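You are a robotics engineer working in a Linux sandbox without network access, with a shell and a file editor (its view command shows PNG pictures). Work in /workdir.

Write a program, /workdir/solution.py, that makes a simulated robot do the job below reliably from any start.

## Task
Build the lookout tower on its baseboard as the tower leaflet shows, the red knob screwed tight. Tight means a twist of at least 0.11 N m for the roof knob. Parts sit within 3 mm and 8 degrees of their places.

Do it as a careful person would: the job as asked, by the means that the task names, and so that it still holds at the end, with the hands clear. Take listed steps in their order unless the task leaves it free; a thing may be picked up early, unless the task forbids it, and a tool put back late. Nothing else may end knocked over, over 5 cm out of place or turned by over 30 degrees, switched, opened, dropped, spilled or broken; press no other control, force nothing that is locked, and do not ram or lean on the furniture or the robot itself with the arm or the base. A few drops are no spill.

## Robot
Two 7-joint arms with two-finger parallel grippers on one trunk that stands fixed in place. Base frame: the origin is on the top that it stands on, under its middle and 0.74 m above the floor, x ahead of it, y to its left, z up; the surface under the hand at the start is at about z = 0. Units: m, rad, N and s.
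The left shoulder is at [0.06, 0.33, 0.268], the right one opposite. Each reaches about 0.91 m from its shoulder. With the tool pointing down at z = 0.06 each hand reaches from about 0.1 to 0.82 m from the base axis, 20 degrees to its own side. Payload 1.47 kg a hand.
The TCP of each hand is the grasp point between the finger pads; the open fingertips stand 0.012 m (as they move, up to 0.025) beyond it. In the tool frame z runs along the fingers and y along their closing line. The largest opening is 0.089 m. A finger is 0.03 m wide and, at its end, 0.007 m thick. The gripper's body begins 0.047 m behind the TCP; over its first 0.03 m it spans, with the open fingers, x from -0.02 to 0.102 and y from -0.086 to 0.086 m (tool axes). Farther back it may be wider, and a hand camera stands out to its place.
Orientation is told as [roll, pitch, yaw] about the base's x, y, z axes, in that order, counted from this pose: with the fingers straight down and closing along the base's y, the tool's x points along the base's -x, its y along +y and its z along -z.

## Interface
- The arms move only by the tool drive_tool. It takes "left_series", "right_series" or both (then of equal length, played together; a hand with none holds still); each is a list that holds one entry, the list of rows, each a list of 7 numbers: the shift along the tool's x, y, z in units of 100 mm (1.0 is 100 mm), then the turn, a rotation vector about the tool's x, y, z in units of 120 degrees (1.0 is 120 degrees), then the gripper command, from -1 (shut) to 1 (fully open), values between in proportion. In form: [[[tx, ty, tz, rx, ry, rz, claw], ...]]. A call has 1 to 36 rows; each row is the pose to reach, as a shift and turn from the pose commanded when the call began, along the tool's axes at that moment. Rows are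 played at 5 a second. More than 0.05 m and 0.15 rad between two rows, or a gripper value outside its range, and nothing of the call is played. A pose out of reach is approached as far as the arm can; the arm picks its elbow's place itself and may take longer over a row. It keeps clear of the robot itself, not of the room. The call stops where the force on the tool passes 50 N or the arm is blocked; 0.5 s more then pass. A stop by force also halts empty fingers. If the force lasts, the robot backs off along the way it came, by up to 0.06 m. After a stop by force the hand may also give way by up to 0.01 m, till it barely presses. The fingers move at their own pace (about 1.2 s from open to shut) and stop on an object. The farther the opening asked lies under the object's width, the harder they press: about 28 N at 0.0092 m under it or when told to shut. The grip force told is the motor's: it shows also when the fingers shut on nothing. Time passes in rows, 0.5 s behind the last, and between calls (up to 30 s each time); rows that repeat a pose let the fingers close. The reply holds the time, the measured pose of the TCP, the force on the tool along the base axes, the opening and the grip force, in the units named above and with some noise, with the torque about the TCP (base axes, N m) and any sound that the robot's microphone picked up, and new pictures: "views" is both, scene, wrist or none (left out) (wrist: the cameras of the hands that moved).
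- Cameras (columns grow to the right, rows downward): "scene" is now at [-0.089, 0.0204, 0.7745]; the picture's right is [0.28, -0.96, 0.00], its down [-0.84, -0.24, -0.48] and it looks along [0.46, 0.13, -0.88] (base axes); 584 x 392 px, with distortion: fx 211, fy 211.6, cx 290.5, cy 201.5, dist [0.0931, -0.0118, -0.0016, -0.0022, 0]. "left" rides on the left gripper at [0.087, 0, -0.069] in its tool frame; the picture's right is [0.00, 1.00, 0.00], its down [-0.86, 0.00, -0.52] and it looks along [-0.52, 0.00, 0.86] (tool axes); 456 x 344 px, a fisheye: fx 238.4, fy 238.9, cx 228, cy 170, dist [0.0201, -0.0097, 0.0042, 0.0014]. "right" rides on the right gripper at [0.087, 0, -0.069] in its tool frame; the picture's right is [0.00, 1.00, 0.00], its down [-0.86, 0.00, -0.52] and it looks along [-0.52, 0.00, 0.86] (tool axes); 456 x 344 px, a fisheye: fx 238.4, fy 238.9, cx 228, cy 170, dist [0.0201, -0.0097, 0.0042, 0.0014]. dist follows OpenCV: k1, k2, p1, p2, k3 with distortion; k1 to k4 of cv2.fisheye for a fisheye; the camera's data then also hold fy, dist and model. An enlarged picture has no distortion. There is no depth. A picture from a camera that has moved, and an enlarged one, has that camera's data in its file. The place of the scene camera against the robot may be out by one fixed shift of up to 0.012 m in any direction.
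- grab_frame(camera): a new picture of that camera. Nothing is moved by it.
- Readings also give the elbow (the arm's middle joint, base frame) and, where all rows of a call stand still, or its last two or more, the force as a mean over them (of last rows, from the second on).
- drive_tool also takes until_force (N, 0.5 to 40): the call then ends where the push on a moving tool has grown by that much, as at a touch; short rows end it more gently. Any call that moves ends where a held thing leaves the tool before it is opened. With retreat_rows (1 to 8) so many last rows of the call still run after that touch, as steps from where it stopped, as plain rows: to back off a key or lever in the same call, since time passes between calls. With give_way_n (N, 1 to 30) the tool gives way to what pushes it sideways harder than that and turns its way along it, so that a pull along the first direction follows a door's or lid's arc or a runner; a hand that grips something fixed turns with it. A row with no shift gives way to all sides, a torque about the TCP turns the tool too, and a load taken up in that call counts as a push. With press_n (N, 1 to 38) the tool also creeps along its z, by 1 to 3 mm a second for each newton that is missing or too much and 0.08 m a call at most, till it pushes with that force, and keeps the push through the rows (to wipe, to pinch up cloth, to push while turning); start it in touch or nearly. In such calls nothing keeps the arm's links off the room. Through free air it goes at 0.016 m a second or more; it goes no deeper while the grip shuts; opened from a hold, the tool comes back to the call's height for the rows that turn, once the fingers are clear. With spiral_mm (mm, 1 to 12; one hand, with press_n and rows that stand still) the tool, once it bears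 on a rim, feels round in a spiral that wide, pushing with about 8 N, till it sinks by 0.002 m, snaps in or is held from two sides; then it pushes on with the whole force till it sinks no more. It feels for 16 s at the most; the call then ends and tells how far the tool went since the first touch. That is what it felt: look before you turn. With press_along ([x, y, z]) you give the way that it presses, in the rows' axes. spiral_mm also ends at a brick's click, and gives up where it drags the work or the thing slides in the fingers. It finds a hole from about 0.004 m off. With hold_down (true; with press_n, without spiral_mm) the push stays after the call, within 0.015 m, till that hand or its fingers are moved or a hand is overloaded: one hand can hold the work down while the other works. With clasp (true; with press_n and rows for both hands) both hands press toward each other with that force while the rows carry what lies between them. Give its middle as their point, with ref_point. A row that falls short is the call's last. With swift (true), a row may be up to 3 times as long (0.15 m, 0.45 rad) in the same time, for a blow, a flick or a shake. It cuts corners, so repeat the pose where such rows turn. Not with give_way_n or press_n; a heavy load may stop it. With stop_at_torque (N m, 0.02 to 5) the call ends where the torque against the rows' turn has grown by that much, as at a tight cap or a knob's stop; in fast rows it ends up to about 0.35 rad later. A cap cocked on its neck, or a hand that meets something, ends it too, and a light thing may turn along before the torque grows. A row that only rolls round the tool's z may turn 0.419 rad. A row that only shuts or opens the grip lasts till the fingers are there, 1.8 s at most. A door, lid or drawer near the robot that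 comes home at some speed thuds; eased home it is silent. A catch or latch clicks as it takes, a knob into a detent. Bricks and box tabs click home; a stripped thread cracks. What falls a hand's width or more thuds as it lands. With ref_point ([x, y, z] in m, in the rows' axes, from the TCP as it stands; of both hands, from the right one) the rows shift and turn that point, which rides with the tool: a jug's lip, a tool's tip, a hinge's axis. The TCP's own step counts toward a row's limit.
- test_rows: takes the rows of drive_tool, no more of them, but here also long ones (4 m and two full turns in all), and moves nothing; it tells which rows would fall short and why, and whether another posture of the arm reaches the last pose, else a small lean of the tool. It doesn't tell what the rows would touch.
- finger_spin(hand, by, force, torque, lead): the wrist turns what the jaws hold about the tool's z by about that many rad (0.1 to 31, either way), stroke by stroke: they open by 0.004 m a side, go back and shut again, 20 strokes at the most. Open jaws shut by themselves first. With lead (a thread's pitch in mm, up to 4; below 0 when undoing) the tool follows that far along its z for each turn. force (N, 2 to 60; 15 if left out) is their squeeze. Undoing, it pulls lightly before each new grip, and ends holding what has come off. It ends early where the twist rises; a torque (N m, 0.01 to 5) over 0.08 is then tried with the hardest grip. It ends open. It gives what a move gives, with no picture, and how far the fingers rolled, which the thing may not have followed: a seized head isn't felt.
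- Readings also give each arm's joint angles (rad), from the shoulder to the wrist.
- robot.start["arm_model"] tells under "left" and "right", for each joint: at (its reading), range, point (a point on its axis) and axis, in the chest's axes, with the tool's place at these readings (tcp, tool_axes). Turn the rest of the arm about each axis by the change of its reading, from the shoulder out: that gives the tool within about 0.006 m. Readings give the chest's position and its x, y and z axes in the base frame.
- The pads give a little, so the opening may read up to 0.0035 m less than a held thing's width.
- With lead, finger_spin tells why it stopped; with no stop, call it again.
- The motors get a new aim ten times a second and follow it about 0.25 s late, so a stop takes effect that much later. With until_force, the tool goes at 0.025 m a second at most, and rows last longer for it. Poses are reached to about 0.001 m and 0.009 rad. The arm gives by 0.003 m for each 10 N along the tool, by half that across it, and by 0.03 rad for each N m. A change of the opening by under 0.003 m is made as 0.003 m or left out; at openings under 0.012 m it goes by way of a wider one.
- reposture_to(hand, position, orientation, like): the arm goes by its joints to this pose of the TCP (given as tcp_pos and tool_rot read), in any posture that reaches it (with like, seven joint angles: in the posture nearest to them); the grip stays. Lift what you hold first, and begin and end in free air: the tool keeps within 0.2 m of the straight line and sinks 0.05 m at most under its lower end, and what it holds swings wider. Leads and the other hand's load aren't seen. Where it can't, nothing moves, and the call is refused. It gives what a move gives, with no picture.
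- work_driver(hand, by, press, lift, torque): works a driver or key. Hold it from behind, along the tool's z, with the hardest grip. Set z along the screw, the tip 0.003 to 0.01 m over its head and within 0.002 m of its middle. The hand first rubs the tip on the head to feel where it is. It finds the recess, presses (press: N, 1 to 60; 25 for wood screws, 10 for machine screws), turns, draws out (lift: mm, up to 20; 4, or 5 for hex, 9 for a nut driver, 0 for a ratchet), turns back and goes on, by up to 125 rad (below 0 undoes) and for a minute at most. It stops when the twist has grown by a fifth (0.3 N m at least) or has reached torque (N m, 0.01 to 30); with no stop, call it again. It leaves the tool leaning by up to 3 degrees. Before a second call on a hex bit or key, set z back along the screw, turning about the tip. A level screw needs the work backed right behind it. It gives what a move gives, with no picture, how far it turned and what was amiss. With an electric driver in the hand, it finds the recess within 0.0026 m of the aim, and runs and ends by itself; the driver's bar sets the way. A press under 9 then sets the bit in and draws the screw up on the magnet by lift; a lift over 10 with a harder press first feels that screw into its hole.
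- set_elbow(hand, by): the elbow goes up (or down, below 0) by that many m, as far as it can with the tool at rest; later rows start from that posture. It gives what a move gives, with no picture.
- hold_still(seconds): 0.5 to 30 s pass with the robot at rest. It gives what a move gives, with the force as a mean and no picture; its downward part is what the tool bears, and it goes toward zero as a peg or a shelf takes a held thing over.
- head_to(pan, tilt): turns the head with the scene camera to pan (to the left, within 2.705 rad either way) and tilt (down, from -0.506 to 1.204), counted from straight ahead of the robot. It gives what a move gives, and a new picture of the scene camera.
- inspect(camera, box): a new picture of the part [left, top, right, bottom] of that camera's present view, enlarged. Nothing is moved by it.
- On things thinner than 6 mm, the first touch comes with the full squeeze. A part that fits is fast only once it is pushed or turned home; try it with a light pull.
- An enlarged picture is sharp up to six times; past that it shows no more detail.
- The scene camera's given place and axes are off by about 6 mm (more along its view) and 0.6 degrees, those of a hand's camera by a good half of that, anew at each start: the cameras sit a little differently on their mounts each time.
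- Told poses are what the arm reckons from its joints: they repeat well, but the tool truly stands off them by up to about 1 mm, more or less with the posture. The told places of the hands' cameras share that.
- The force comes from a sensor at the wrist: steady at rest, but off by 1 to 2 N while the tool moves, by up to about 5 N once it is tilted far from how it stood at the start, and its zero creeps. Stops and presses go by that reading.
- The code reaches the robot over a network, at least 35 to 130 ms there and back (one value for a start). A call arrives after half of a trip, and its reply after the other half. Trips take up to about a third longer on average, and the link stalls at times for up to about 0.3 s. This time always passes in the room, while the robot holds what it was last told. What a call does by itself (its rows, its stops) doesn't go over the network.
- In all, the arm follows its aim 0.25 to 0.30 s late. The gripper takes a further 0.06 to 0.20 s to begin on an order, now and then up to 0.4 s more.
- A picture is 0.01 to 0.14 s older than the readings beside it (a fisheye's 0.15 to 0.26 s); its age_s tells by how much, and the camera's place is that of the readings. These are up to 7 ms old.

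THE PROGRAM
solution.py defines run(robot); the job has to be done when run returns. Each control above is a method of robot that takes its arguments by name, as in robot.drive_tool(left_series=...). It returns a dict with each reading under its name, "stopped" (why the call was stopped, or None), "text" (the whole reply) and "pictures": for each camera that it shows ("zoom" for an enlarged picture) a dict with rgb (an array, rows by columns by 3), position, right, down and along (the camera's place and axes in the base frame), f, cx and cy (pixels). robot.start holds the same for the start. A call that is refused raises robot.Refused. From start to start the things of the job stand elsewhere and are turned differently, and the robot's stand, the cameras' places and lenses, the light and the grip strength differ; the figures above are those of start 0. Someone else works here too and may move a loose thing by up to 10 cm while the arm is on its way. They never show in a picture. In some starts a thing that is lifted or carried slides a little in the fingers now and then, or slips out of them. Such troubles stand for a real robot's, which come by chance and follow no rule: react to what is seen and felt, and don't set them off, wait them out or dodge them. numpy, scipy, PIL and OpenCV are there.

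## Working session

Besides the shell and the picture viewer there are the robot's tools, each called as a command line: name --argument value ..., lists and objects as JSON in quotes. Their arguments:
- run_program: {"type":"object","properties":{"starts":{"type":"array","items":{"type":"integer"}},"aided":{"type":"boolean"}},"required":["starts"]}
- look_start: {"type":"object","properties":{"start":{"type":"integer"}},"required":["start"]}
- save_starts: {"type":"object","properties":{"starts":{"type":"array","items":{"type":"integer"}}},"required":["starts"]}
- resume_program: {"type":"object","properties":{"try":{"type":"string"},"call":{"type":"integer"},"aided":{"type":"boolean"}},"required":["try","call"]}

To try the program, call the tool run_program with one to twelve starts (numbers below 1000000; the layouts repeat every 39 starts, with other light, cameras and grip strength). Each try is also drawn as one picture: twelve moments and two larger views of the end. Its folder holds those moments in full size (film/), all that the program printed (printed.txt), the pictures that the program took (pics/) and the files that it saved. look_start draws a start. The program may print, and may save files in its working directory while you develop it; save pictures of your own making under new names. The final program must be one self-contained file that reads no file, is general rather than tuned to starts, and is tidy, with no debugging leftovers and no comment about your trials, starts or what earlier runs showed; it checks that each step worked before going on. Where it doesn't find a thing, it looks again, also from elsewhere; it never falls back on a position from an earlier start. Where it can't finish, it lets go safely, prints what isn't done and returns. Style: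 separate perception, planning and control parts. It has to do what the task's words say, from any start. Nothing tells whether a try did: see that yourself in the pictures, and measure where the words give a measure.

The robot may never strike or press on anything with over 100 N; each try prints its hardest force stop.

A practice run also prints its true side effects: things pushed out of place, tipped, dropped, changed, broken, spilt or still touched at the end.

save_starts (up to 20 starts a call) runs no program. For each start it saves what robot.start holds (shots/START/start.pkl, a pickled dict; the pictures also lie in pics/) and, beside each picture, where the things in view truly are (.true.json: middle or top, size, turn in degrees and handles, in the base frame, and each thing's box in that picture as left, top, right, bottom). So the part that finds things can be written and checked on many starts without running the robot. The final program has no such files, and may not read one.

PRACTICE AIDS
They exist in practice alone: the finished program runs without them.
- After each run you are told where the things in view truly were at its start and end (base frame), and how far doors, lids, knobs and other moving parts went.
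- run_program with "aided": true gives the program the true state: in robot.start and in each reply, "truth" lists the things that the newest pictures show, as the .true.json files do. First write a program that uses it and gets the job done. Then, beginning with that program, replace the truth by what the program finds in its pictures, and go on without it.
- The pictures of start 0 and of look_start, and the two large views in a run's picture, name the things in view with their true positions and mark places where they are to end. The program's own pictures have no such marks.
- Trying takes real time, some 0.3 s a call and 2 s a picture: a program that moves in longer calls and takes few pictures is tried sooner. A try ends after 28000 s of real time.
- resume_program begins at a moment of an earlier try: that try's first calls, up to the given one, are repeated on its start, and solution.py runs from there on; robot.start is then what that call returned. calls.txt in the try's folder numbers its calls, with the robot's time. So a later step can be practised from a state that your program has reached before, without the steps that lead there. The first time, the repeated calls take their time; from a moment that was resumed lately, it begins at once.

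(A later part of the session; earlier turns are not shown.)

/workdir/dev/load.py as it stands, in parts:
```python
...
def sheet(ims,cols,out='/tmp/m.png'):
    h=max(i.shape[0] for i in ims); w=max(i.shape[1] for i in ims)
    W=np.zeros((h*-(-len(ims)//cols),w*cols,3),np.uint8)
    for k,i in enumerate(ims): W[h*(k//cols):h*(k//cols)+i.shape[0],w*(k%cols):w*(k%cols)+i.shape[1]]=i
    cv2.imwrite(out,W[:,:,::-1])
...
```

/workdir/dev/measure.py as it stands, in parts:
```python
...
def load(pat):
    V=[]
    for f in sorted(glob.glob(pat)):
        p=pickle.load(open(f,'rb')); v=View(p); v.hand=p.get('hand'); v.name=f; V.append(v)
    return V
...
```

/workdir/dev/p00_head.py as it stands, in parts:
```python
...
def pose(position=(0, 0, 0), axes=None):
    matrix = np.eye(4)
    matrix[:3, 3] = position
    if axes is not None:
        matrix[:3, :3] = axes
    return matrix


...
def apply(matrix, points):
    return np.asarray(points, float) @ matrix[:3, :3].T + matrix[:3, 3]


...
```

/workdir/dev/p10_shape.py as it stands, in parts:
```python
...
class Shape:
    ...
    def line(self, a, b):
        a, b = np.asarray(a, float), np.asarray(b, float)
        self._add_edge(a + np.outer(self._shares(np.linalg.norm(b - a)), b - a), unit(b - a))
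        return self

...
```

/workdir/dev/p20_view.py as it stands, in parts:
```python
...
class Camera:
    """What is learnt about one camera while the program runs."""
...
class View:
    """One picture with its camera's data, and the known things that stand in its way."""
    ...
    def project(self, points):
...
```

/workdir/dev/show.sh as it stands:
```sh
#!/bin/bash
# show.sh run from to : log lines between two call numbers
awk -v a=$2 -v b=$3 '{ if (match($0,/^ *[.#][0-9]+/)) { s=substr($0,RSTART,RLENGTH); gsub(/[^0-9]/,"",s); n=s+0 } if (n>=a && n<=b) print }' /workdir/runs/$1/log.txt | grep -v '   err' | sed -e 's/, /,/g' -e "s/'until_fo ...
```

```bash
cd /workdir && cat dev/v_at.py; dev/show.sh 017_start21 478 490 200 | grep -v 'repos'; python3 dev/v_at.py 017_start21:416:430:459:468:474:477
```

```text
exec(open('/workdir/dev/load.py').read())
import re
def view_at(R,call):
    """index of the view taken by call number `call`"""
    lines=open(R.path+'/calls.txt').read().split('\n')
    k=-1
    for l in lines:
        m=re.match(r'\s*(\d+)',l)
        if m and 'inspect' in l:
            k+=1
            if int(m.group(1))>=call: return k
def pic(R,k,raw=False):
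    r,v=replay(R,k)
    items=[] if raw else [(t.part.shape,t.place) for t in R.world.parts]
    if r['load'] and not raw: items.append((PARTS[r['load'][0]].shape,r['tool']@r['load'][1]))
    return draw(v,items,label=f'{os.path.basename(R.path)} v{k}')
if __name__=='__main__':
    ims=[]
    for a in sys.argv[1:]:
        name,*calls=a.split(':'); R=Run('/workdir/runs/'+name)
        for c in calls: ims.append(pic(R,view_at(R,int(c.rstrip('r'))),c.endswith('r')))
    sheet(ims,min(3,len(ims)))
#478 find ladder 0.73 (array([0.3773,0.3759,0.0152]),np.float64(15.369070461904487))
#478 review [0.38,0.38,0.02] []
#487 transfer ladder ladder at [0.387 0.391 0.081] tilt 16 left 22deg/68/0.0>15deg/68/0.0
    .488 t=1168.0 drive l n=1  p=[0.4151,0.4402,0.2485] r=[-0.002,-0.148,-2.098] F=[-0.4,0.2,-0.1] T=[-0.04,-0.06,0.0] w=0.0677 
```

View /tmp/m.png

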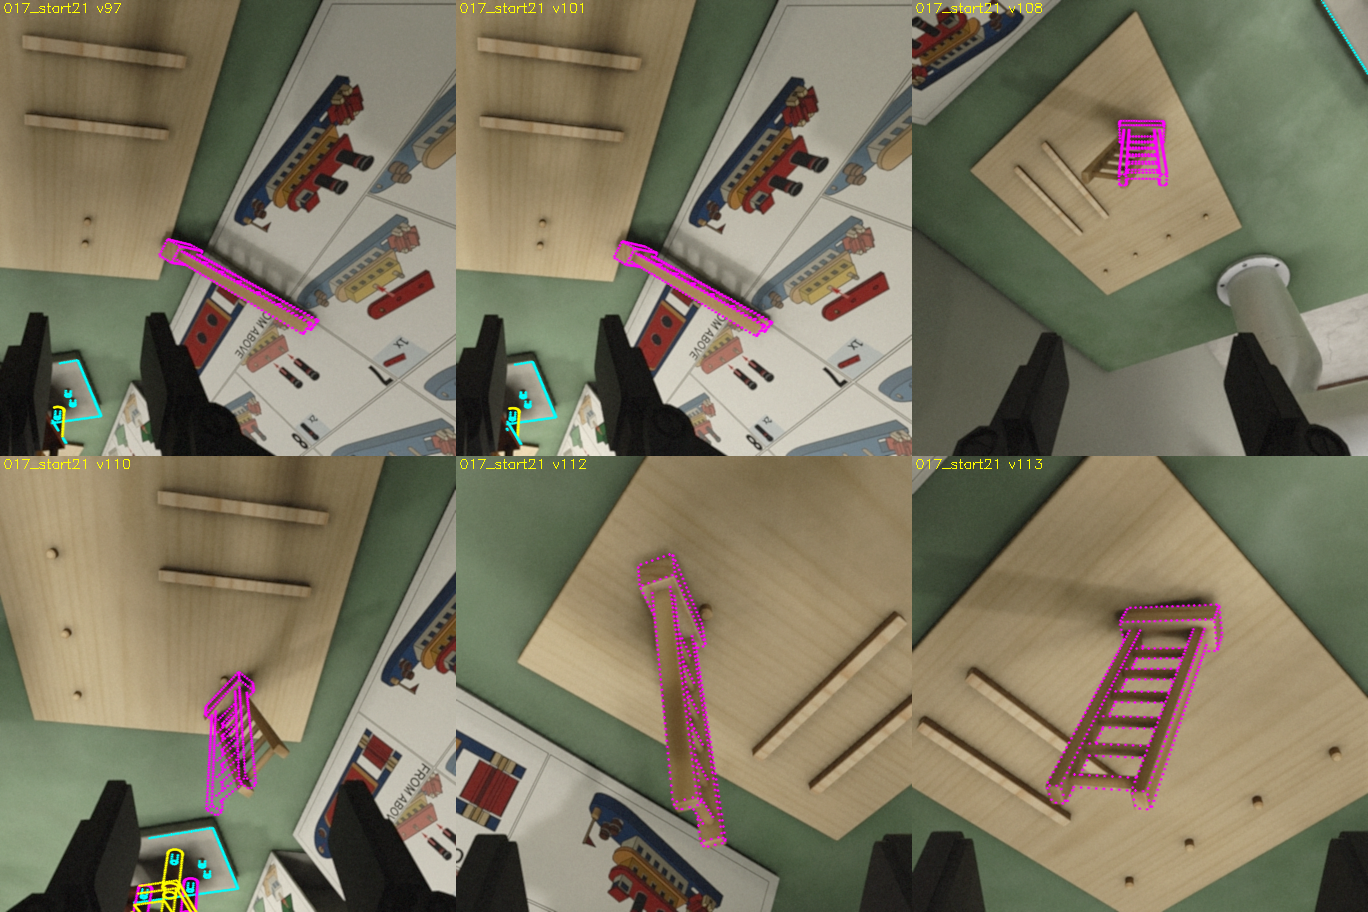

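```bash
cd /workdir && sed -n 77,239p dev/p15_parts.py
```

```text
class Part:
    """A kind of part: its shape, its colour, how often it repeats about its axis, how to hold it.

    Grasps with `fits` are good for putting the part on the tower; the others only for turning it over.
    `stages` are the tilts in degrees at which it may be put down on the way to standing upright, the best first.
    It is looked for at the tilts `rests`, then at the tilts `leans`, then at the pairs of tilt and twist `twists`.
    """

    def __init__(self, name, shape, colour, symmetry, grasps=(), stages=(0,), rests=(0,), leans=(), twists=()):
        self.name, self.shape, self.colour, self.symmetry = name, shape, colour, symmetry
        self.grasps, self.stages = sorted(grasps, key=lambda grasp: grasp.cost), stages
        self.round = symmetry == 0
        self.stances = [[(tilt, 0) for tilt in rests], [(tilt, 0) for tilt in leans], list(twists)]
        if shape.radius < 0.03:
            self.stances = [sum(self.stances, [])]

    def attitudes(self, stance, tolerance):
        """Rotations all round in one stance, so close that the nearest puts no point farther off than tolerance."""
        tilted = turn(EX * np.radians(stance[0])) @ turn(EZ * np.radians(stance[1]))
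        reach = np.linalg.norm(((self.shape.corners - self.shape.middle) @ tilted.T)[:, :2], axis=1).max()
        period = 2 * np.pi if stance[0] % 180 else 2 * np.pi / (self.symmetry or 1e9)
        return np.array([turn(EZ * yaw) @ tilted for yaw in np.arange(0, period, min(2 * tolerance / reach, 0.26))])

    def mismatch(self, a, b):
        """How far the part's points lie apart between two poses, whichever like side is turned where."""
        if self.round:
            ends = self.shape.bounds * EZ
            return float(np.linalg.norm(apply(a, ends) - apply(b, ends), axis=1).max())
        corners = self.shape.corners
        return float(min(np.linalg.norm(apply(a @ same, corners) - apply(b, corners), axis=1).max() for same in self.turns))

    @property
    def turns(self):
        count = self.symmetry or 24
        return np.array([yawed((0, 0, 0), 2 * np.pi * k / count) for k in range(count)])

    def resting(self, spot, yaw, tilt):
        """Its pose with its middle over spot and its lowest point at spot's height."""
        axes = turn(EZ * yaw) @ turn(EX * np.radians(tilt))
        middle = axes @ self.shape.middle
        return pose(np.asarray(spot) - [middle[0], middle[1], (self.shape.corners @ axes.T)[:, 2].min()], axes)


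def make_baseboard():
    shape = Shape().block((74.45, 84.42), 0, 19.5, edges='high').block((74, 84), 19.5, BOARD_TOP - 0.8, top_half=(72, 82), edges='')
    for a, b in QUADRANTS:
        x, y = a * LEG_SPREAD, TOWER_AXIS + b * LEG_SPREAD
        shape.rod((x, y, BOARD_TOP), (x, y, 34.5), 3.85, edges='high side')
    for x in (-13, 13):
        shape.rod((x, -52.9, BOARD_TOP), (x, -52.9, 30.5), 3.7, edges='high side')
    return Part('baseboard', shape, 'grey', 1)


def make_leg():
    shape = Shape(2.5).rod((0, 0, 0), (0, 0, LEG_SHOULDER), 10)
    shape.rod((0, 0, LEG_SHOULDER), (0, 0, 104), 7, edges='side').rod((0, 0, 104), (0, 0, LEG_TOP), 7, 6.3, edges='high')
    shape.rod((0, 0, LEG_TOP), (0, 0, 113.5), 4, edges='high side').rod((0, 0, 113.5), (0, 0, 115), 4, 2.5, edges='')
    grasps = [Grasp((0, 0, 80), 14, lean, cost=cost, fits=True) for lean, cost in ((0, 0), (-15, 0.4), (15, 0.5), (-30, 1), (30, 1.4))]
    grasps += [Grasp((0, 0, 80), 14, lean, depth) for lean in (45, 60, 75, 90, -45) for depth in (3, 6, 14)]
    grasps += [Grasp((0, 0, 30), 20, lean, depth, cost=0.3) for lean in (60, 75, 90, 105, -75, -90) for depth in (4, 7)]
    return Part('leg', shape, 'brown', 0, grasps, (0, 90), (0, 90), (*range(8, 90, 8), 98))


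def make_frame():
    shape = Shape()
    for k in range(4):
        shape.add(Shape().block((49, 12), 0, 10, (0, 37), edges=''), yawed((0, 0, 0), k * np.pi / 2))
    for half in (49, 25):
        low, high = Shape.rectangle((half, half), 0), Shape.rectangle((half, half), 10)
        shape.outline(low).outline(high)
    for a, b in QUADRANTS:
        shape.circle((a * LEG_SPREAD, b * LEG_SPREAD, 10), 7.6)
    grasps = [Grasp((0, 37, 5), 24, 0, depth, swing=swing, cost=cost, fits=True)
              for swing in (0, 180) for depth, cost in ((3.5, 0), (2.5, 0.3))]
    grasps += [Grasp((0, 37, 5), 24, lean, 3.5, swing=swing, cost=0.5) for swing in (0, 180) for lean in (-30, 30)]
    grasps += [Grasp((0, 40, 5), 10, 0, 8, swing=swing, cost=0.5, roll=roll) for swing, roll in ((0, -90), (180, 90))]
    return Part('brace frame', shape, 'rust', 4, grasps, (0, 25, 50), (0,), range(8, 90, 8))


def make_platform():
    shape = Shape().block((55, 55), 0, DECK).block((5.76, 5.76), DECK, 91.5)
    shape.rod((0, 0, 91.5), (0, 0, 101), 4.6, edges='side').rod((0, 0, 101), (0, 0, SCREW_TOP), 4.6, 3.05, edges='high side')
    for a, b in QUADRANTS:
        shape.circle((a * LEG_SPREAD, b * LEG_SPREAD, DECK), 4.55)
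    grasps = [Grasp((0, 0, 60), 11.5, lean, cost=abs(lean) / 30, fits=True) for lean in (0, 15, 30, -15)]
    grasps += [Grasp((0, 0, height), 11.5, lean, depth, cost=height / 200)
               for height in (62, 78) for lean in (45, 60, 75, 90, 105, 116, -45, -60, -75) for depth in (5, 12)]
    return Part('platform', shape, 'orange', 4, grasps, (0, 30, 116), (0, 116), (5, 10, 16, 22, 30, 110, 122))


def make_room():
    shape = Shape().block((28, 28), 0, ROOM_HEIGHT)
    shape.outline(Shape.rectangle((6.45, 6.45), ROOM_HEIGHT)).outline(Shape.rectangle((6.45, 6.45), 0))
    for k, side in itertools.product(range(4), (-1, 1)):
        window = np.array([[28, side * y, z] for y, z in ((3.3, 22), (20.8, 22), (20.8, 37), (3.3, 37))])
        shape.outline(window @ turn(EZ * k * np.pi / 2).T)
    grasps = [Grasp((0, 0, 36), 56, 0, 7, fits=True)]
    grasps += [Grasp((0, 0, 30), 56, lean, 10, cost=lean / 30, fits=True) for lean in (30, 45)]
    grasps += [Grasp((0, 0, 22), 56, lean, 4) for lean in (45, 60, 75, 105, 120, 135, -30, -120, -150)]
    return Part('lookout room', shape, 'grey', 4, grasps, (0, 25, 90), (0, 90, 180), (12, 24, 78, 102, 168))


def make_roof():
    shape = Shape().block((42, 42), 0, 4, edges='low high').block((42, 42), 4, 22.2, top_half=(14, 14), edges='side')
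    shape.block((14, 14), 22.2, ROOF_HEIGHT).outline(Shape.rectangle((6.33, 6.33), ROOF_HEIGHT))
    grasps = [Grasp((0, 0, 30), 28, 0, 6.5, fits=True), Grasp((0, 0, 31), 28, 15, 3.5, cost=0.7, fits=True)]
    grasps += [Grasp((x, 0, 2), 84, lean, 7, cost=0.5) for x in (-20, 0, 20) for lean in range(-165, 181, 15) if abs(lean) > 40]
    return Part('roof', shape, 'green', 4, grasps, (0, 30, 55, 131), (0, 131, 180), (10, 20, 30, 45, 60, 120, 145, 165))


def make_knob():
    shape = Shape(1.5).turned(((0, 10), (15, 10), (19, 13), (27, 13), (33, 6)))
    shape.circle((0, 0, 0), 10).circle((0, 0, 0), 4.9).circle((0, 0, 33), 6)
    grasps = [Grasp((0, 0, 23), 26, 0, 13, fits=True)]
    grasps += [Grasp((0, 0, 23), 26, lean, depth, aside, cost=(9 - depth) / 8 + abs(aside) / 30)
               for lean in (0, 15, 30, 40, 50, 60, 70, 80, 90, 105, 120, 135, 150, 165, 180, -30, -80, -105, -120, -135, -165)
               for depth in (9, 7.5, 6, 4.5) for aside in (-6, -3, 0, 3, 6)]
    for roll, width, y, z in ((35, 34.3, 1.5, 13.5), (60, 36.6, -2, 16.5), (90, 33, 0, 16.5)):
        grasps += [Grasp((0, sign * y, z), width, lean, 7.5, aside, cost=1.5 + abs(aside) / 20, roll=sign * roll)
                   for sign in (-1, 1) for lean in range(0, 360 if roll < 90 else 1, 20) for aside in (0, -7, 7)]
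    return Part('knob', shape, 'red', 0, grasps, (0, 81, 110, 135), (0, 81, 180), (20, 40, 60, 100, 120, 140, 160))


def make_ladder():
    shape = Shape().block((24.9, 9), 0, 15.9)
    for x in (-17, 17):
        shape.block((2.9, 4.6), 15.9, 135.5, (x, 0), edges='high side')
    for z in np.arange(6) * 18.95 + 32.7:
        shape.rod((-14.1, 0, z), (14.1, 0, z), 2.45, edges='side')
    grasps = [Grasp((0, 0, height), 40, lean, depth, aside, 90, cost, True) for lean, height, depth, aside, cost in (
        (0, 122, 10, -7, 0.3), (15, 130, 10, 0, 0.1), (-15, 130, 10, 0, 0.1), (30, 128, 9, 0, 0.0), (-30, 128, 9, 0, 0.2),
        (45, 127, 8, 0, 0.1), (60, 125, 7, 0, 0.3), (75, 100, 4.5, 0, 0.4), (90, 100, 8, 0, 0.5))]
    grasps += [Grasp((0, 0, height), 40, lean, depth, aside, 90, (12 - depth) / 20 + abs(aside) / 40 + (height < 90) / 5)
               for lean in range(-90, 91, 15) for height in (105, 70)
               for depth, aside in ((12, 0), (6, 0), (4, 0), (3, 10), (3, -10))]
    grasps += [Grasp((0, 0, 8), 50, lean, 3, swing=90, cost=0.6) for lean in (60, 75, 90, 105, -75, -90)]
    grasps += [Grasp((17, 0, height), 9, lean, 9, cost=0.6) for lean in (0, 30, 45, 60, 75, 90, -30, -45, -60) for height in (110, 75)]
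    return Part('ladder', shape, 'pine', 2, grasps, (0, 92), (0, 92), (*range(6, 90, 6), 98),
                itertools.product((8, 16, 24, 34, 46, 60, 75, 92), range(30, 180, 30)))


def make_boards():
    plain = Shape(8).block((130, 140), 0, PARTS_BOARD_TOP, edges='high')
    trestle = Shape(8).add(plain, np.eye(4))
    for x in (-75, -25):
        trestle.block((4, 60), PARTS_BOARD_TOP, 17, (x, 50), edges='')
    for x, y, top in [(x, -90, 24) for x in (-93, -31, 31, 93)] + [(x, 45.5, 20) for x in (65, 91)]:
        trestle.rod((x, y, PARTS_BOARD_TOP), (x, y, top), 4, edges='')
    return Part('lookout board', plain, 'wood', 2), Part('trestle board', trestle, 'wood', 1)


def make_leaflet():
    shape = Shape(8).block((96.5, 210), 0, 265, top_half=(2, 210), edges='')
    shape.outline(np.array([[-96.5, -210, 1], [-96.5, 210, 1], [-2, 210, 265], [-2, -210, 265]]))
    return Part('leaflet', shape, 'grey', 1)


BASEBOARD, LEG, FRAME, PLATFORM = make_baseboard(), make_leg(), make_frame(), make_platform()
ROOM, ROOF, KNOB, LADDER = make_room(), make_roof(), make_knob(), make_ladder()
LOOKOUT_BOARD, TRESTLE_BOARD = make_boards()
LEAFLET = make_leaflet()
KIT = (FRAME, PLATFORM, ROOF, ROOM, LEG, LEG, LEG, LEG, KNOB, LADDER)
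```

```bash
cd /workdir && for s in "0 325 345" "0 440 458" "12 436 453"; do set -- $s; echo == $1; dev/show.sh 017_start$1 $2 $3 150 | grep -v 'repos' | grep '^#'; done; for s in "1 306 350" "34 299 356" "17 100 131"; do set -- $s; echo == $1; dev/show.sh 017_start$1 $2 $3 170 | grep -v 'repos' | grep -E '^#|stopped|w=0.0[0-3]'; done
```

```text
== 0
#326 load 0.88 [-0.89,0.13,0.53] [-0.,-0.65,-0.02]
#333 load 0.91 [-0.57,-0.19,-0.02] [0.01,0.19,0.04]
#336 put down [0.47,-0.13,12.04]
#338 transfer knob knob at [ 0.36  -0.265  0.026] tilt 0 right 0deg/54/0.2>0deg/54/0.0
#343 follow knob [-1.5,0.09,-0.] 0.02
#343 TROUBLE knob the knob is not where it was
== 0
#441 load 0.89 [-3.04,-0.89,4.08] [-0.22,1.69,0.14]
#445 around baseboard 0.83
#448 load 0.85 [0.08,-0.03,-0.31] [0.03,0.63,0.13]
#451 put down [0.52,0.15,8.72]
#453 transfer ladder ladder at [0.38  0.415 0.077] tilt 0 left 15deg/68/0.0>15deg/68/0.0
#457 around baseboard 0.79
#457 follow ladder [0.21,-0.03,-0.] 0.36
#457 TROUBLE ladder the ladder is not where it was
== 12
#436 load 0.91 [0.27,0.27,0.01] [-0.01,-1.36,0.04]
#440 around baseboard 0.72
#443 load 0.87 [0.37,-0.46,0.16] [-0.01,-0.29,-0.16]
#446 put down [0.3,0.3,8.04]
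#448 transfer ladder ladder at [0.38  0.299 0.077] tilt 0 left 15deg/68/0.0>15deg/68/0.0
#452 around baseboard 0.8
#452 follow ladder [1.28,-3.73,-0.] 0.1
#452 TROUBLE ladder the ladder is not where it was
== 1
#306 transfer knob knob at [ 0.499 -0.23   0.017] tilt 124 right 64deg/62/2.1>6deg/62/0.1 REST[ 0.38 -0.32]
#311 follow knob [-2.17,1.33,-0.] 0.79
#314 follow knob [-0.36,0.26,-0.03] 0.8
    .316 t=629.6 drive r n=1  p=[0.4865,-0.2277,0.0328] r=[0.344,1.089,-2.66] F=[-0.1,0.0,-0.3] T=[0.01,-0.06,-0.01] w=0.026 
#316 width 0.026 0.0343
#316 TROUBLE knob the fingers missed the knob
#327 review [0.51,-0.22,0.02] []
#327 transfer knob knob at [ 0.498 -0.222  0.02 ] tilt 124 left 54deg/62/1.1>6deg/62/0.4 REST[ 0.37 -0.24]
#334 follow knob [1.11,3.04,-0.] 0.71
#337 follow knob [-5.19,2.16,-0.02] 0.71
#337 TROUBLE knob the knob is not where it was
#348 review [0.51,-0.21,0.02] []
#348 transfer knob knob at [ 0.499 -0.217  0.016] tilt 117 left 13deg/65/1.1>47deg/65/0.8 REST[ 0.3  -0.21]
== 34
#299 transfer knob knob at [ 0.348 -0.361  0.018] tilt 180 right 75deg/54/2.2>24deg/54/0.5 REST[ 0.29 -0.24]
#304 follow knob [-0.84,-0.14,-0.] 0.91
#307 follow knob [0.7,1.23,-0.] 0.93
    .308 t=628.1 drive r n=11 {uf: 4.5} p=[0.3478,-0.3421,0.0403] r=[0.01,1.299,1.627] F=[-0.5,0.1,1.7] T=[0.19,-0.01,0.05] w=0.0539 stopped in row 8 (right hand): the fo
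    .309 t=629.2 drive r n=5 {uf: 4.5} p=[0.3478,-0.3417,0.0403] r=[0.01,1.299,1.627] F=[0.0,-0.7,0.2] T=[0.03,0.0,-0.01] w=0.0539 stopped in row 2 (right hand): the forc
#309 TROUBLE knob the fingers met something over the knob
#321 review [0.35,-0.36,0.02] []
#321 transfer knob knob at [ 0.348 -0.361  0.017] tilt 180 right 15deg/54/0.5>55deg/54/0.8 REST[ 0.35 -0.19]
#325 follow knob [0.17,0.03,-0.] 0.89
#328 follow knob [-0.36,-1.66,-0.] 0.96
    .330 t=696.6 drive r n=1  p=[0.3495,-0.3546,0.0289] r=[0.007,-0.265,-1.873] F=[0.4,-0.4,0.4] T=[0.05,0.05,-0.03] w=0.0255 
#330 width 0.0255 0.026
    .331 t=705.3 drive r n=16 {uf: 15} p=[0.3492,-0.3544,0.2294] r=[0.007,-0.265,-1.871] F=[0.2,-0.3,0.1] T=[0.02,0.02,-0.02] w=0.0255 
#333 load 0.97 [-0.56,-0.56,0.06] [0.2,0.12,-0.05]
    .338 t=720.5 drive r n=12 {uf: 7} p=[0.3556,-0.1946,0.0607] r=[-0.002,0.958,2.087] F=[0.2,-0.2,0.4] T=[0.02,0.03,-0.02] w=0.0255 
#340 load 0.95 [0.5,0.28,-0.35] [0.06,0.14,-0.02]
    .341 t=722.8 drive r n=1 {uf: 7} p=[0.3554,-0.1945,0.0521] r=[0.016,0.957,2.101] F=[0.1,-0.4,0.2] T=[0.03,0.01,0.01] w=0.0255 
    .342 t=725.6 drive r n=12 {uf: 4.5} p=[0.356,-0.1935,0.0362] r=[0.014,0.957,2.101] F=[0.2,-0.3,0.8] T=[0.05,-0.01,0.01] w=0.0255 stopped in row 11 (right hand): the f
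#342 put down [0.22,0.5,-0.33]
#354 TROUBLE knob the knob is not where it was
== 17
#101 follow leg [-1.73,-0.51,0.01] 0.81
    .103 t=203.2 drive l n=1  p=[0.1812,0.3813,0.0952] r=[-0.002,-0.523,-2.779] F=[0.4,0.0,-0.2] T=[0.01,0.08,-0.01] w=0.0139 
#103 width 0.0139 0.014
    .104 t=215.9 drive l n=24 {uf: 15} p=[0.1808,0.3814,0.395] r=[-0.002,-0.523,-2.779] F=[0.2,0.0,-0.7] T=[-0.01,0.07,-0.01] w=0.0139 
#106 load 0.91 [-0.7,0.47,-0.44] [0.05,0.67,-0.03]
#109 around leg 0.37
#109 around ladder 0.43
#109 around baseboard 0.87
#109 TROUBLE leg 1 something has been moved
#120 tower [-1.,-0.79,0.06] 0.0353 0.89
#120 find leg 0 False
#130 find leg 0.9 (array([0.1782,0.1946,0.0103]),np.float64(0.21225931147954286))
#130 review [0.18,0.19,0.02] []
```

```bash
cd /workdir && dev/show.sh 017_start0 330 338 260;  python3 dev/v_at.py 017_start0:330:333:343:445:457 017_start34:307
```

```text
    .331 t=706.3 drive r n=12 {uf: 7} p=[0.3653,-0.2466,0.0606] r=[-0.005,1.399,1.304] F=[0.2,0.9,0.6] T=[0.05,-0.02,0.03] w=0.0257 
#333 load 0.91 [-0.57,-0.19,-0.02] [0.01,0.19,0.04]
    .334 t=708.3 drive r n=1 {uf: 7} p=[0.365,-0.2466,0.0526] r=[-0.003,1.401,1.304] F=[0.3,0.8,0.6] T=[0.03,-0.02,0.01] w=0.0257 
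    .335 t=709.7 drive r n=12 {uf: 4.5} p=[0.3652,-0.2469,0.0498] r=[-0.003,1.401,1.304] F=[0.3,0.9,0.4] T=[0.02,0.01,0.01] w=0.0257 stopped in row 4 (right hand): the force on the tool changed by as much as was asked; the commanded pose now lies on the row's 
    .336 t=710.7 drive r n=10 {uf: 4.5} p=[0.3653,-0.2467,0.0488] r=[-0.003,1.398,1.304] F=[0.7,0.8,0.9] T=[0.07,-0.01,-0.05] w=0.0257 stopped in row 2 (right hand): the force on the tool changed by as much as was asked; the commanded pose now lies on the row'
#336 put down [0.47,-0.13,12.04]
    .337 t=711.9 drive r n=1  p=[0.3653,-0.2466,0.0488] r=[-0.003,1.398,1.304] F=[0.5,0.5,0.8] T=[0.07,-0.01,-0.04] w=0.0542 
    .338 t=719.3 drive r n=13 {uf: 15} p=[0.3656,-0.2459,0.2154] r=[-0.003,1.398,1.306] F=[0.3,0.9,0.6] T=[0.03,-0.01,0.01] w=0.0542 
#338 transfer knob knob at [ 0.36  -0.265  0.026] tilt 0 right 0deg/54/0.2>0deg/54/0.0
```

View /tmp/m.png

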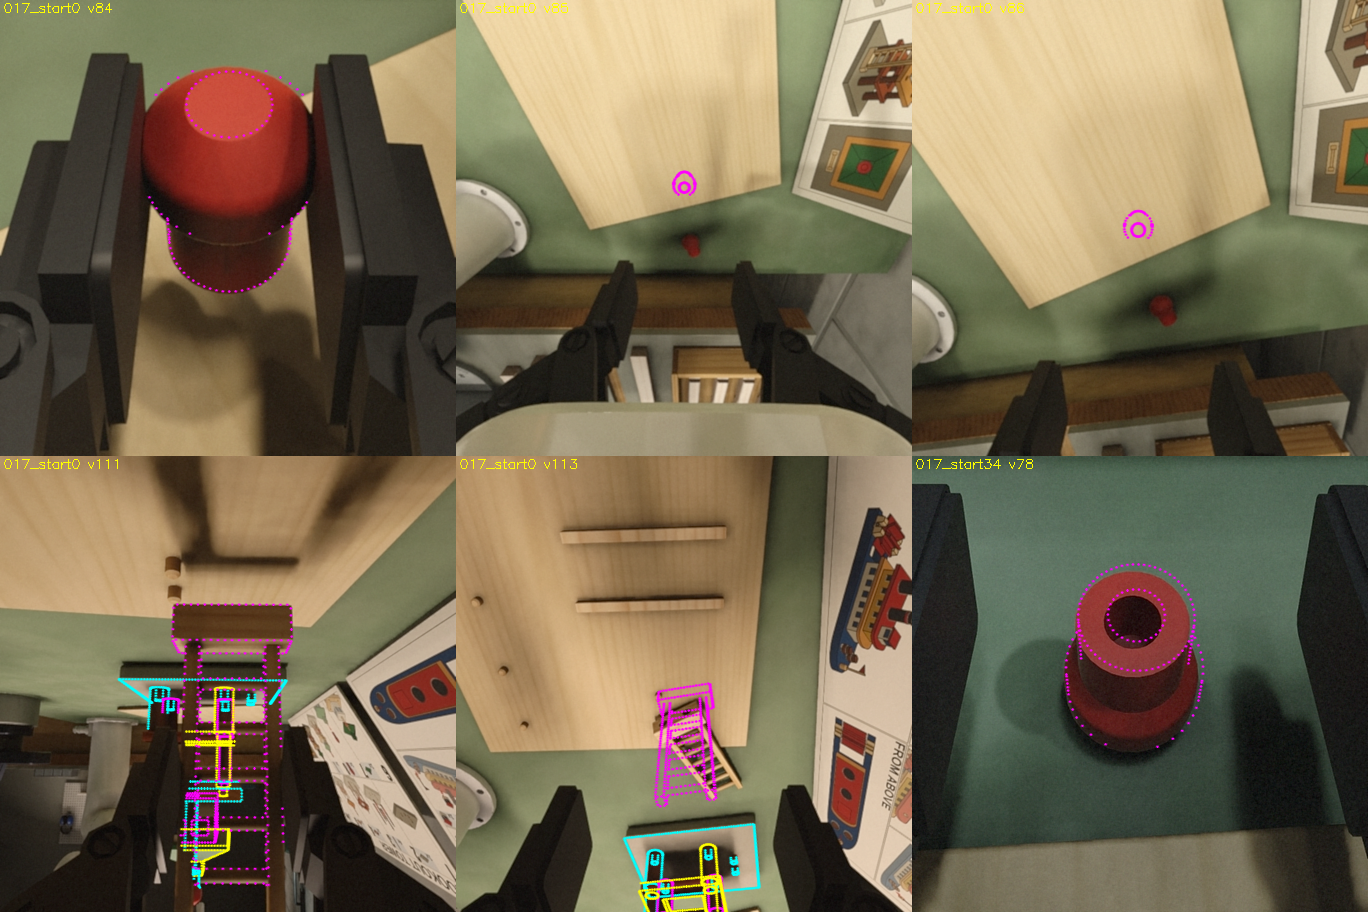

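```bash
cd /workdir && for d in runs/01[4-7]_start*; do grep -E 'transfer.*REST|put down' $d/log.txt | awk -v d=$(basename $d) '/transfer/{t=$0} /put down/{sub(/.*tilt/,"tilt",t); print d, t, $NF}' ; done | cut -c1-130; cat dev/grip.py | head -40; ls runs/*/ -d | head -30
```

```text
016_start2  [0.08,-0.06,0.6]
016_start2 tilt 82 right 38deg/54/0.7>39deg/54/0.4 REST[ 0.27 -0.47] [0.3,0.33,0.12]
016_start2 tilt 82 right 15deg/54/1.2>80deg/54/2.0 REST[ 0.38 -0.38] [-0.3,0.13,-0.49]
016_start2 tilt 81 right 31deg/54/0.4>50deg/54/0.6 REST[ 0.34 -0.46] [-0.35,-0.06,1.85]
016_start20 tilt 0 left 45deg/32/0.5>45deg/42/0.1 REST[0.36 0.25] [-0.11,0.21,0.96]
016_start20 tilt 82 right 42deg/54/0.3>40deg/54/0.3 REST[ 0.34 -0.33] [0.33,-0.01,0.08]
016_start5 tilt 82 right 42deg/54/1.3>40deg/54/0.2 REST[ 0.36 -0.28] [0.16,-0.11,0.03]
017_start0 tilt 82 right 15deg/54/1.2>80deg/54/1.8 REST[ 0.36 -0.26] [0.47,-0.13,12.04]
017_start0 tilt 82 right 42deg/54/0.3>40deg/54/0.2 REST[ 0.36 -0.26] [-0.08,-0.62,0.03]
017_start0 tilt 48 left 3deg/68/0.5>45deg/68/0.1 REST[0.38 0.42] [0.52,0.15,8.72]
017_start0 tilt 98 left 24deg/68/0.6>75deg/68/0.9 REST[0.36 0.4 ] [-0.09,0.54,1.52]
017_start1 tilt 117 left 13deg/65/1.1>47deg/65/0.8 REST[ 0.3  -0.21] [-0.86,-0.47,-0.95]
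017_start1 tilt 82 right 42deg/54/0.9>40deg/54/0.3 REST[ 0.3  -0.22] [0.46,0.08,-0.31]
017_start10 tilt 80 right 40deg/54/0.5>40deg/54/0.1 REST[ 0.34 -0.14] [-0.15,0.36,0.51]
017_start10 tilt 92 left 32deg/68/0.1>60deg/68/1.1 REST[0.14 0.58] [0.01,-0.14,-1.22]
017_start12 tilt 82 right 15deg/54/0.3>80deg/54/2.0 REST[ 0.42 -0.3 ] [0.41,1.08,18.5]
017_start12 tilt 92 right 13deg/57/3.6>13deg/78/0.2 REST[0.41 0.24] [0.68,-0.03,0.3]
017_start12 tilt 91 left 46deg/68/0.2>45deg/68/0.1 REST[0.38 0.3 ] [0.3,0.3,8.04]
017_start12 tilt 88 left 30deg/68/0.7>60deg/68/0.3 REST[0.38 0.36] [0.51,-0.39,-0.68]
017_start14 tilt 80 right 20deg/54/0.4>60deg/54/1.1 REST[ 0.32 -0.34] [0.11,0.05,-1.17]
017_start14 tilt 0 left 45deg/68/0.7>45deg/68/0.9 REST[0.28 0.44] [0.2,0.26,-0.52]
017_start17  [0.38,0.01,1.03]
017_start21 tilt 79 left 15deg/54/1.2>80deg/54/2.0 REST[ 0.36 -0.28] [-0.59,0.42,16.74]
017_start21 tilt 37 left 56deg/27/1.3>90deg/37/1.1 REST[0.38 0.38] [0.24,0.28,7.73]
017_start34 tilt 180 right 15deg/54/0.5>55deg/54/0.8 REST[ 0.35 -0.19] [0.22,0.5,-0.33]
017_start34 tilt 82 right 32deg/54/0.1>50deg/54/0.5 REST[ 0.36 -0.2 ] [0.03,0.14,-1.06]
017_start8 tilt 82 right 27deg/48/0.3>27deg/65/0.1 REST[ 0.3  -0.38] [-0.17,0.09,0.97]
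017_start8 tilt 82 right 42deg/54/0.4>40deg/54/0.4 REST[ 0.3  -0.36] [0.37,0.5,0.39]
from measure import *
M=pickle.load(open('mount38.pkl','rb'))
ims=[]
for k in (0,1,2,3):
    p=pickle.load(open(f'../runs/007_start38/g{k}.pkl','rb')); v=View(p,M['L']); T=pose(*p['tool'])
    a,z=np.meshgrid(np.arange(-0.12,0.12,0.0005),np.arange(-0.19,0.04,0.0005))
    P=np.stack([a*(k==3),a*(k<3),z],-1)
    im=v.sample(v.project(apply(T,P))); im=np.ascontiguousarray((255*(im/255)**0.55).astype(np.uint8))
    for t in range(-120,121,20):
        c=int((t+120)*2); cv2.line(im,(c,0),(c,459),(0,200,200),1) if t%40==0 else None; cv2.putText(im,str(t),(c-8,455),0,0.3,(255,255,0))
    for t in range(-180,41,20):
        c=int((t+190)*2); cv2.line(im,(0,c),(479,c),(0,200,200),1) if t%40==0 else None; cv2.putText(im,str(t),(0,c),0,0.3,(255,255,0))
    ims.append(im)
for k in (0,1,2):
    im=pickle.load(open(f'../runs/007_start38/own{k}.pkl','rb'))['rgb']; ims.append((255*(im/255)**0.55).astype(np.uint8))
sheet(ims,4)
runs/003_start0/
runs/004_start0/
runs/005_start8/
runs/006_start38/
runs/007_start38/
runs/008_start0/
runs/008_start11/
runs/009_start1/
runs/009_start10/
runs/009_start12/
runs/009_start13/
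runs/009_start14/
runs/009_start16/
runs/009_start17/
runs/009_start21/
runs/009_start29/
runs/009_start30/
runs/009_start34/
runs/009_start9/
runs/010_start38/
runs/011_start38/
runs/012_start38/
runs/013_start2/
runs/013_start20/
runs/013_start5/
runs/013_start8/
runs/014_start8/
runs/015_start8/
runs/016_start2/
runs/016_start20/
```

```bash
cd /workdir/dev && python3 grip.py; cd ..; for s in 12 21; do n=$(grep -E 'put down' runs/017_start$s/log.txt | head -1 | cut -d' ' -f1 | tr -d '#'); dev/show.sh 017_start$s $((n-3)) $n 200; done
```

```text
    .342 t=688.8 drive r n=1 {uf: 7} p=[0.42,-0.2829,0.0494] r=[-0.004,1.405,1.565] F=[0.4,0.7,-0.4] T=[0.07,0.0,-0.03] w=0.0255 stopped in row 1 (right hand): the force on the tool changed by as much
    .343 t=689.6 drive r n=1 {uf: 7} p=[0.4204,-0.2833,0.0481] r=[-0.007,1.391,1.567] F=[0.4,-1.6,5.5] T=[0.51,0.05,0.04] w=0.0255 
    .344 t=690.7 drive r n=13 {uf: 4.5} p=[0.4203,-0.2825,0.0481] r=[-0.014,1.39,1.558] F=[0.1,-0.3,3.1] T=[0.37,0.04,0.02] w=0.0255 stopped in row 3 (right hand): the force on the tool changed by as 
    .345 t=691.8 drive r n=13 {uf: 4.5} p=[0.4201,-0.2812,0.0484] r=[-0.012,1.395,1.56] F=[0.4,0.2,0.6] T=[0.14,-0.01,-0.01] w=0.0255 stopped in row 3 (right hand): the force on the tool changed by as
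#345 put down [0.41,1.08,18.5]
    .360 t=761.2 drive l n=1 {uf: 7} p=[0.3442,-0.2723,0.0539] r=[0.031,1.449,2.649] F=[-0.1,1.0,0.3] T=[-0.09,-0.13,-0.17] w=0.0252 stopped in row 1 (left hand): the force on the tool changed by as m
    .361 t=762.1 drive l n=1 {uf: 7} p=[0.3444,-0.2721,0.0536] r=[0.042,1.445,2.662] F=[0.0,0.2,2.7] T=[0.01,0.04,-0.1] w=0.0252 
    .362 t=763.4 drive l n=12 {uf: 4.5} p=[0.3443,-0.2724,0.0527] r=[0.017,1.436,2.635] F=[-0.8,1.0,0.1] T=[-0.08,-0.1,-0.12] w=0.0252 stopped in row 3 (left hand): the force on the tool changed by as
    .363 t=764.5 drive l n=12 {uf: 4.5} p=[0.3434,-0.2715,0.0529] r=[0.016,1.44,2.634] F=[-0.6,0.9,-0.4] T=[-0.11,-0.15,-0.12] w=0.0252 stopped in row 2 (left hand): the force on the tool changed by a
#363 put down [-0.59,0.42,16.74]Traceback (most recent call last):
  File "/workdir/dev/grip.py", line 8, in <module>
    im=v.sample(v.project(apply(T,P))); im=np.ascontiguousarray((255*(im/255)**0.55).astype(np.uint8))
                ~~~~~~~~~^^^^^^^^^^^^
  File "<string>", line 60, in project
  File "<string>", line 43, in camera
AttributeError: 'numpy.ndarray' object has no attribute 'mount'. Did you mean: 'round'?
```

View /tmp/m.png

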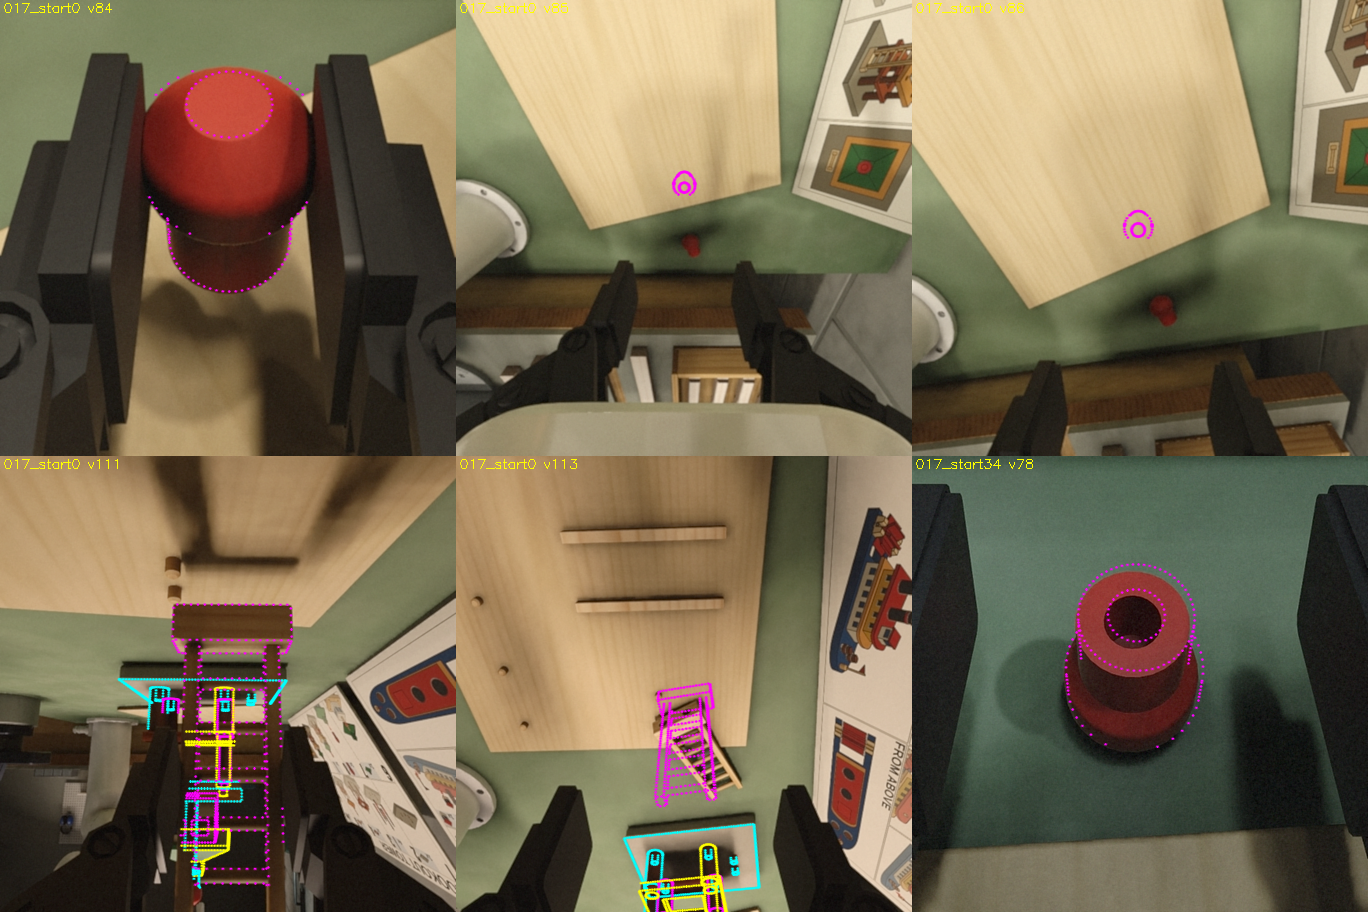

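```bash
cd /workdir/dev && cat > grip.py <<'EOF'
from load import *
M=pickle.load(open('mount38.pkl','rb'))
ims=[]
for k in (0,1,2,3):
    p=pickle.load(open(f'../runs/007_start38/g{k}.pkl','rb')); c=Camera(); c.mount=M['L']; v=View(p,c); T=pose(*p['tool'])
    a,z=np.meshgrid(np.arange(-0.12,0.12,0.0005),np.arange(-0.22,0.04,0.0005))
    P=np.stack([a*(k==3),a*(k<3),z],-1)
    u=v.project(apply(T,P.reshape(-1,3))).reshape(*a.shape,2).astype(np.float32)
    im=cv2.remap(np.asarray(v.rgb),u[...,0],u[...,1],cv2.INTER_LINEAR); im=np.ascontiguousarray((255*(im/255)**0.55).astype(np.uint8))
    for t in range(-120,121,20):
        c=int((t+120)*2); cv2.line(im,(c,0),(c,519),(0,200,200),1) if t%40==0 else None; cv2.putText(im,str(t),(c-8,515),0,0.3,(255,255,0))
    for t in range(-200,41,20):
        c=int((t+220)*2); cv2.line(im,(0,c),(479,c),(0,200,200),1) if t%40==0 else None; cv2.putText(im,str(t),(0,c),0,0.3,(255,255,0))
    ims.append(im)
sheet([ims[0],ims[2],ims[3]],3)
EOF
python3 grip.py
```

```text
(no output)
```

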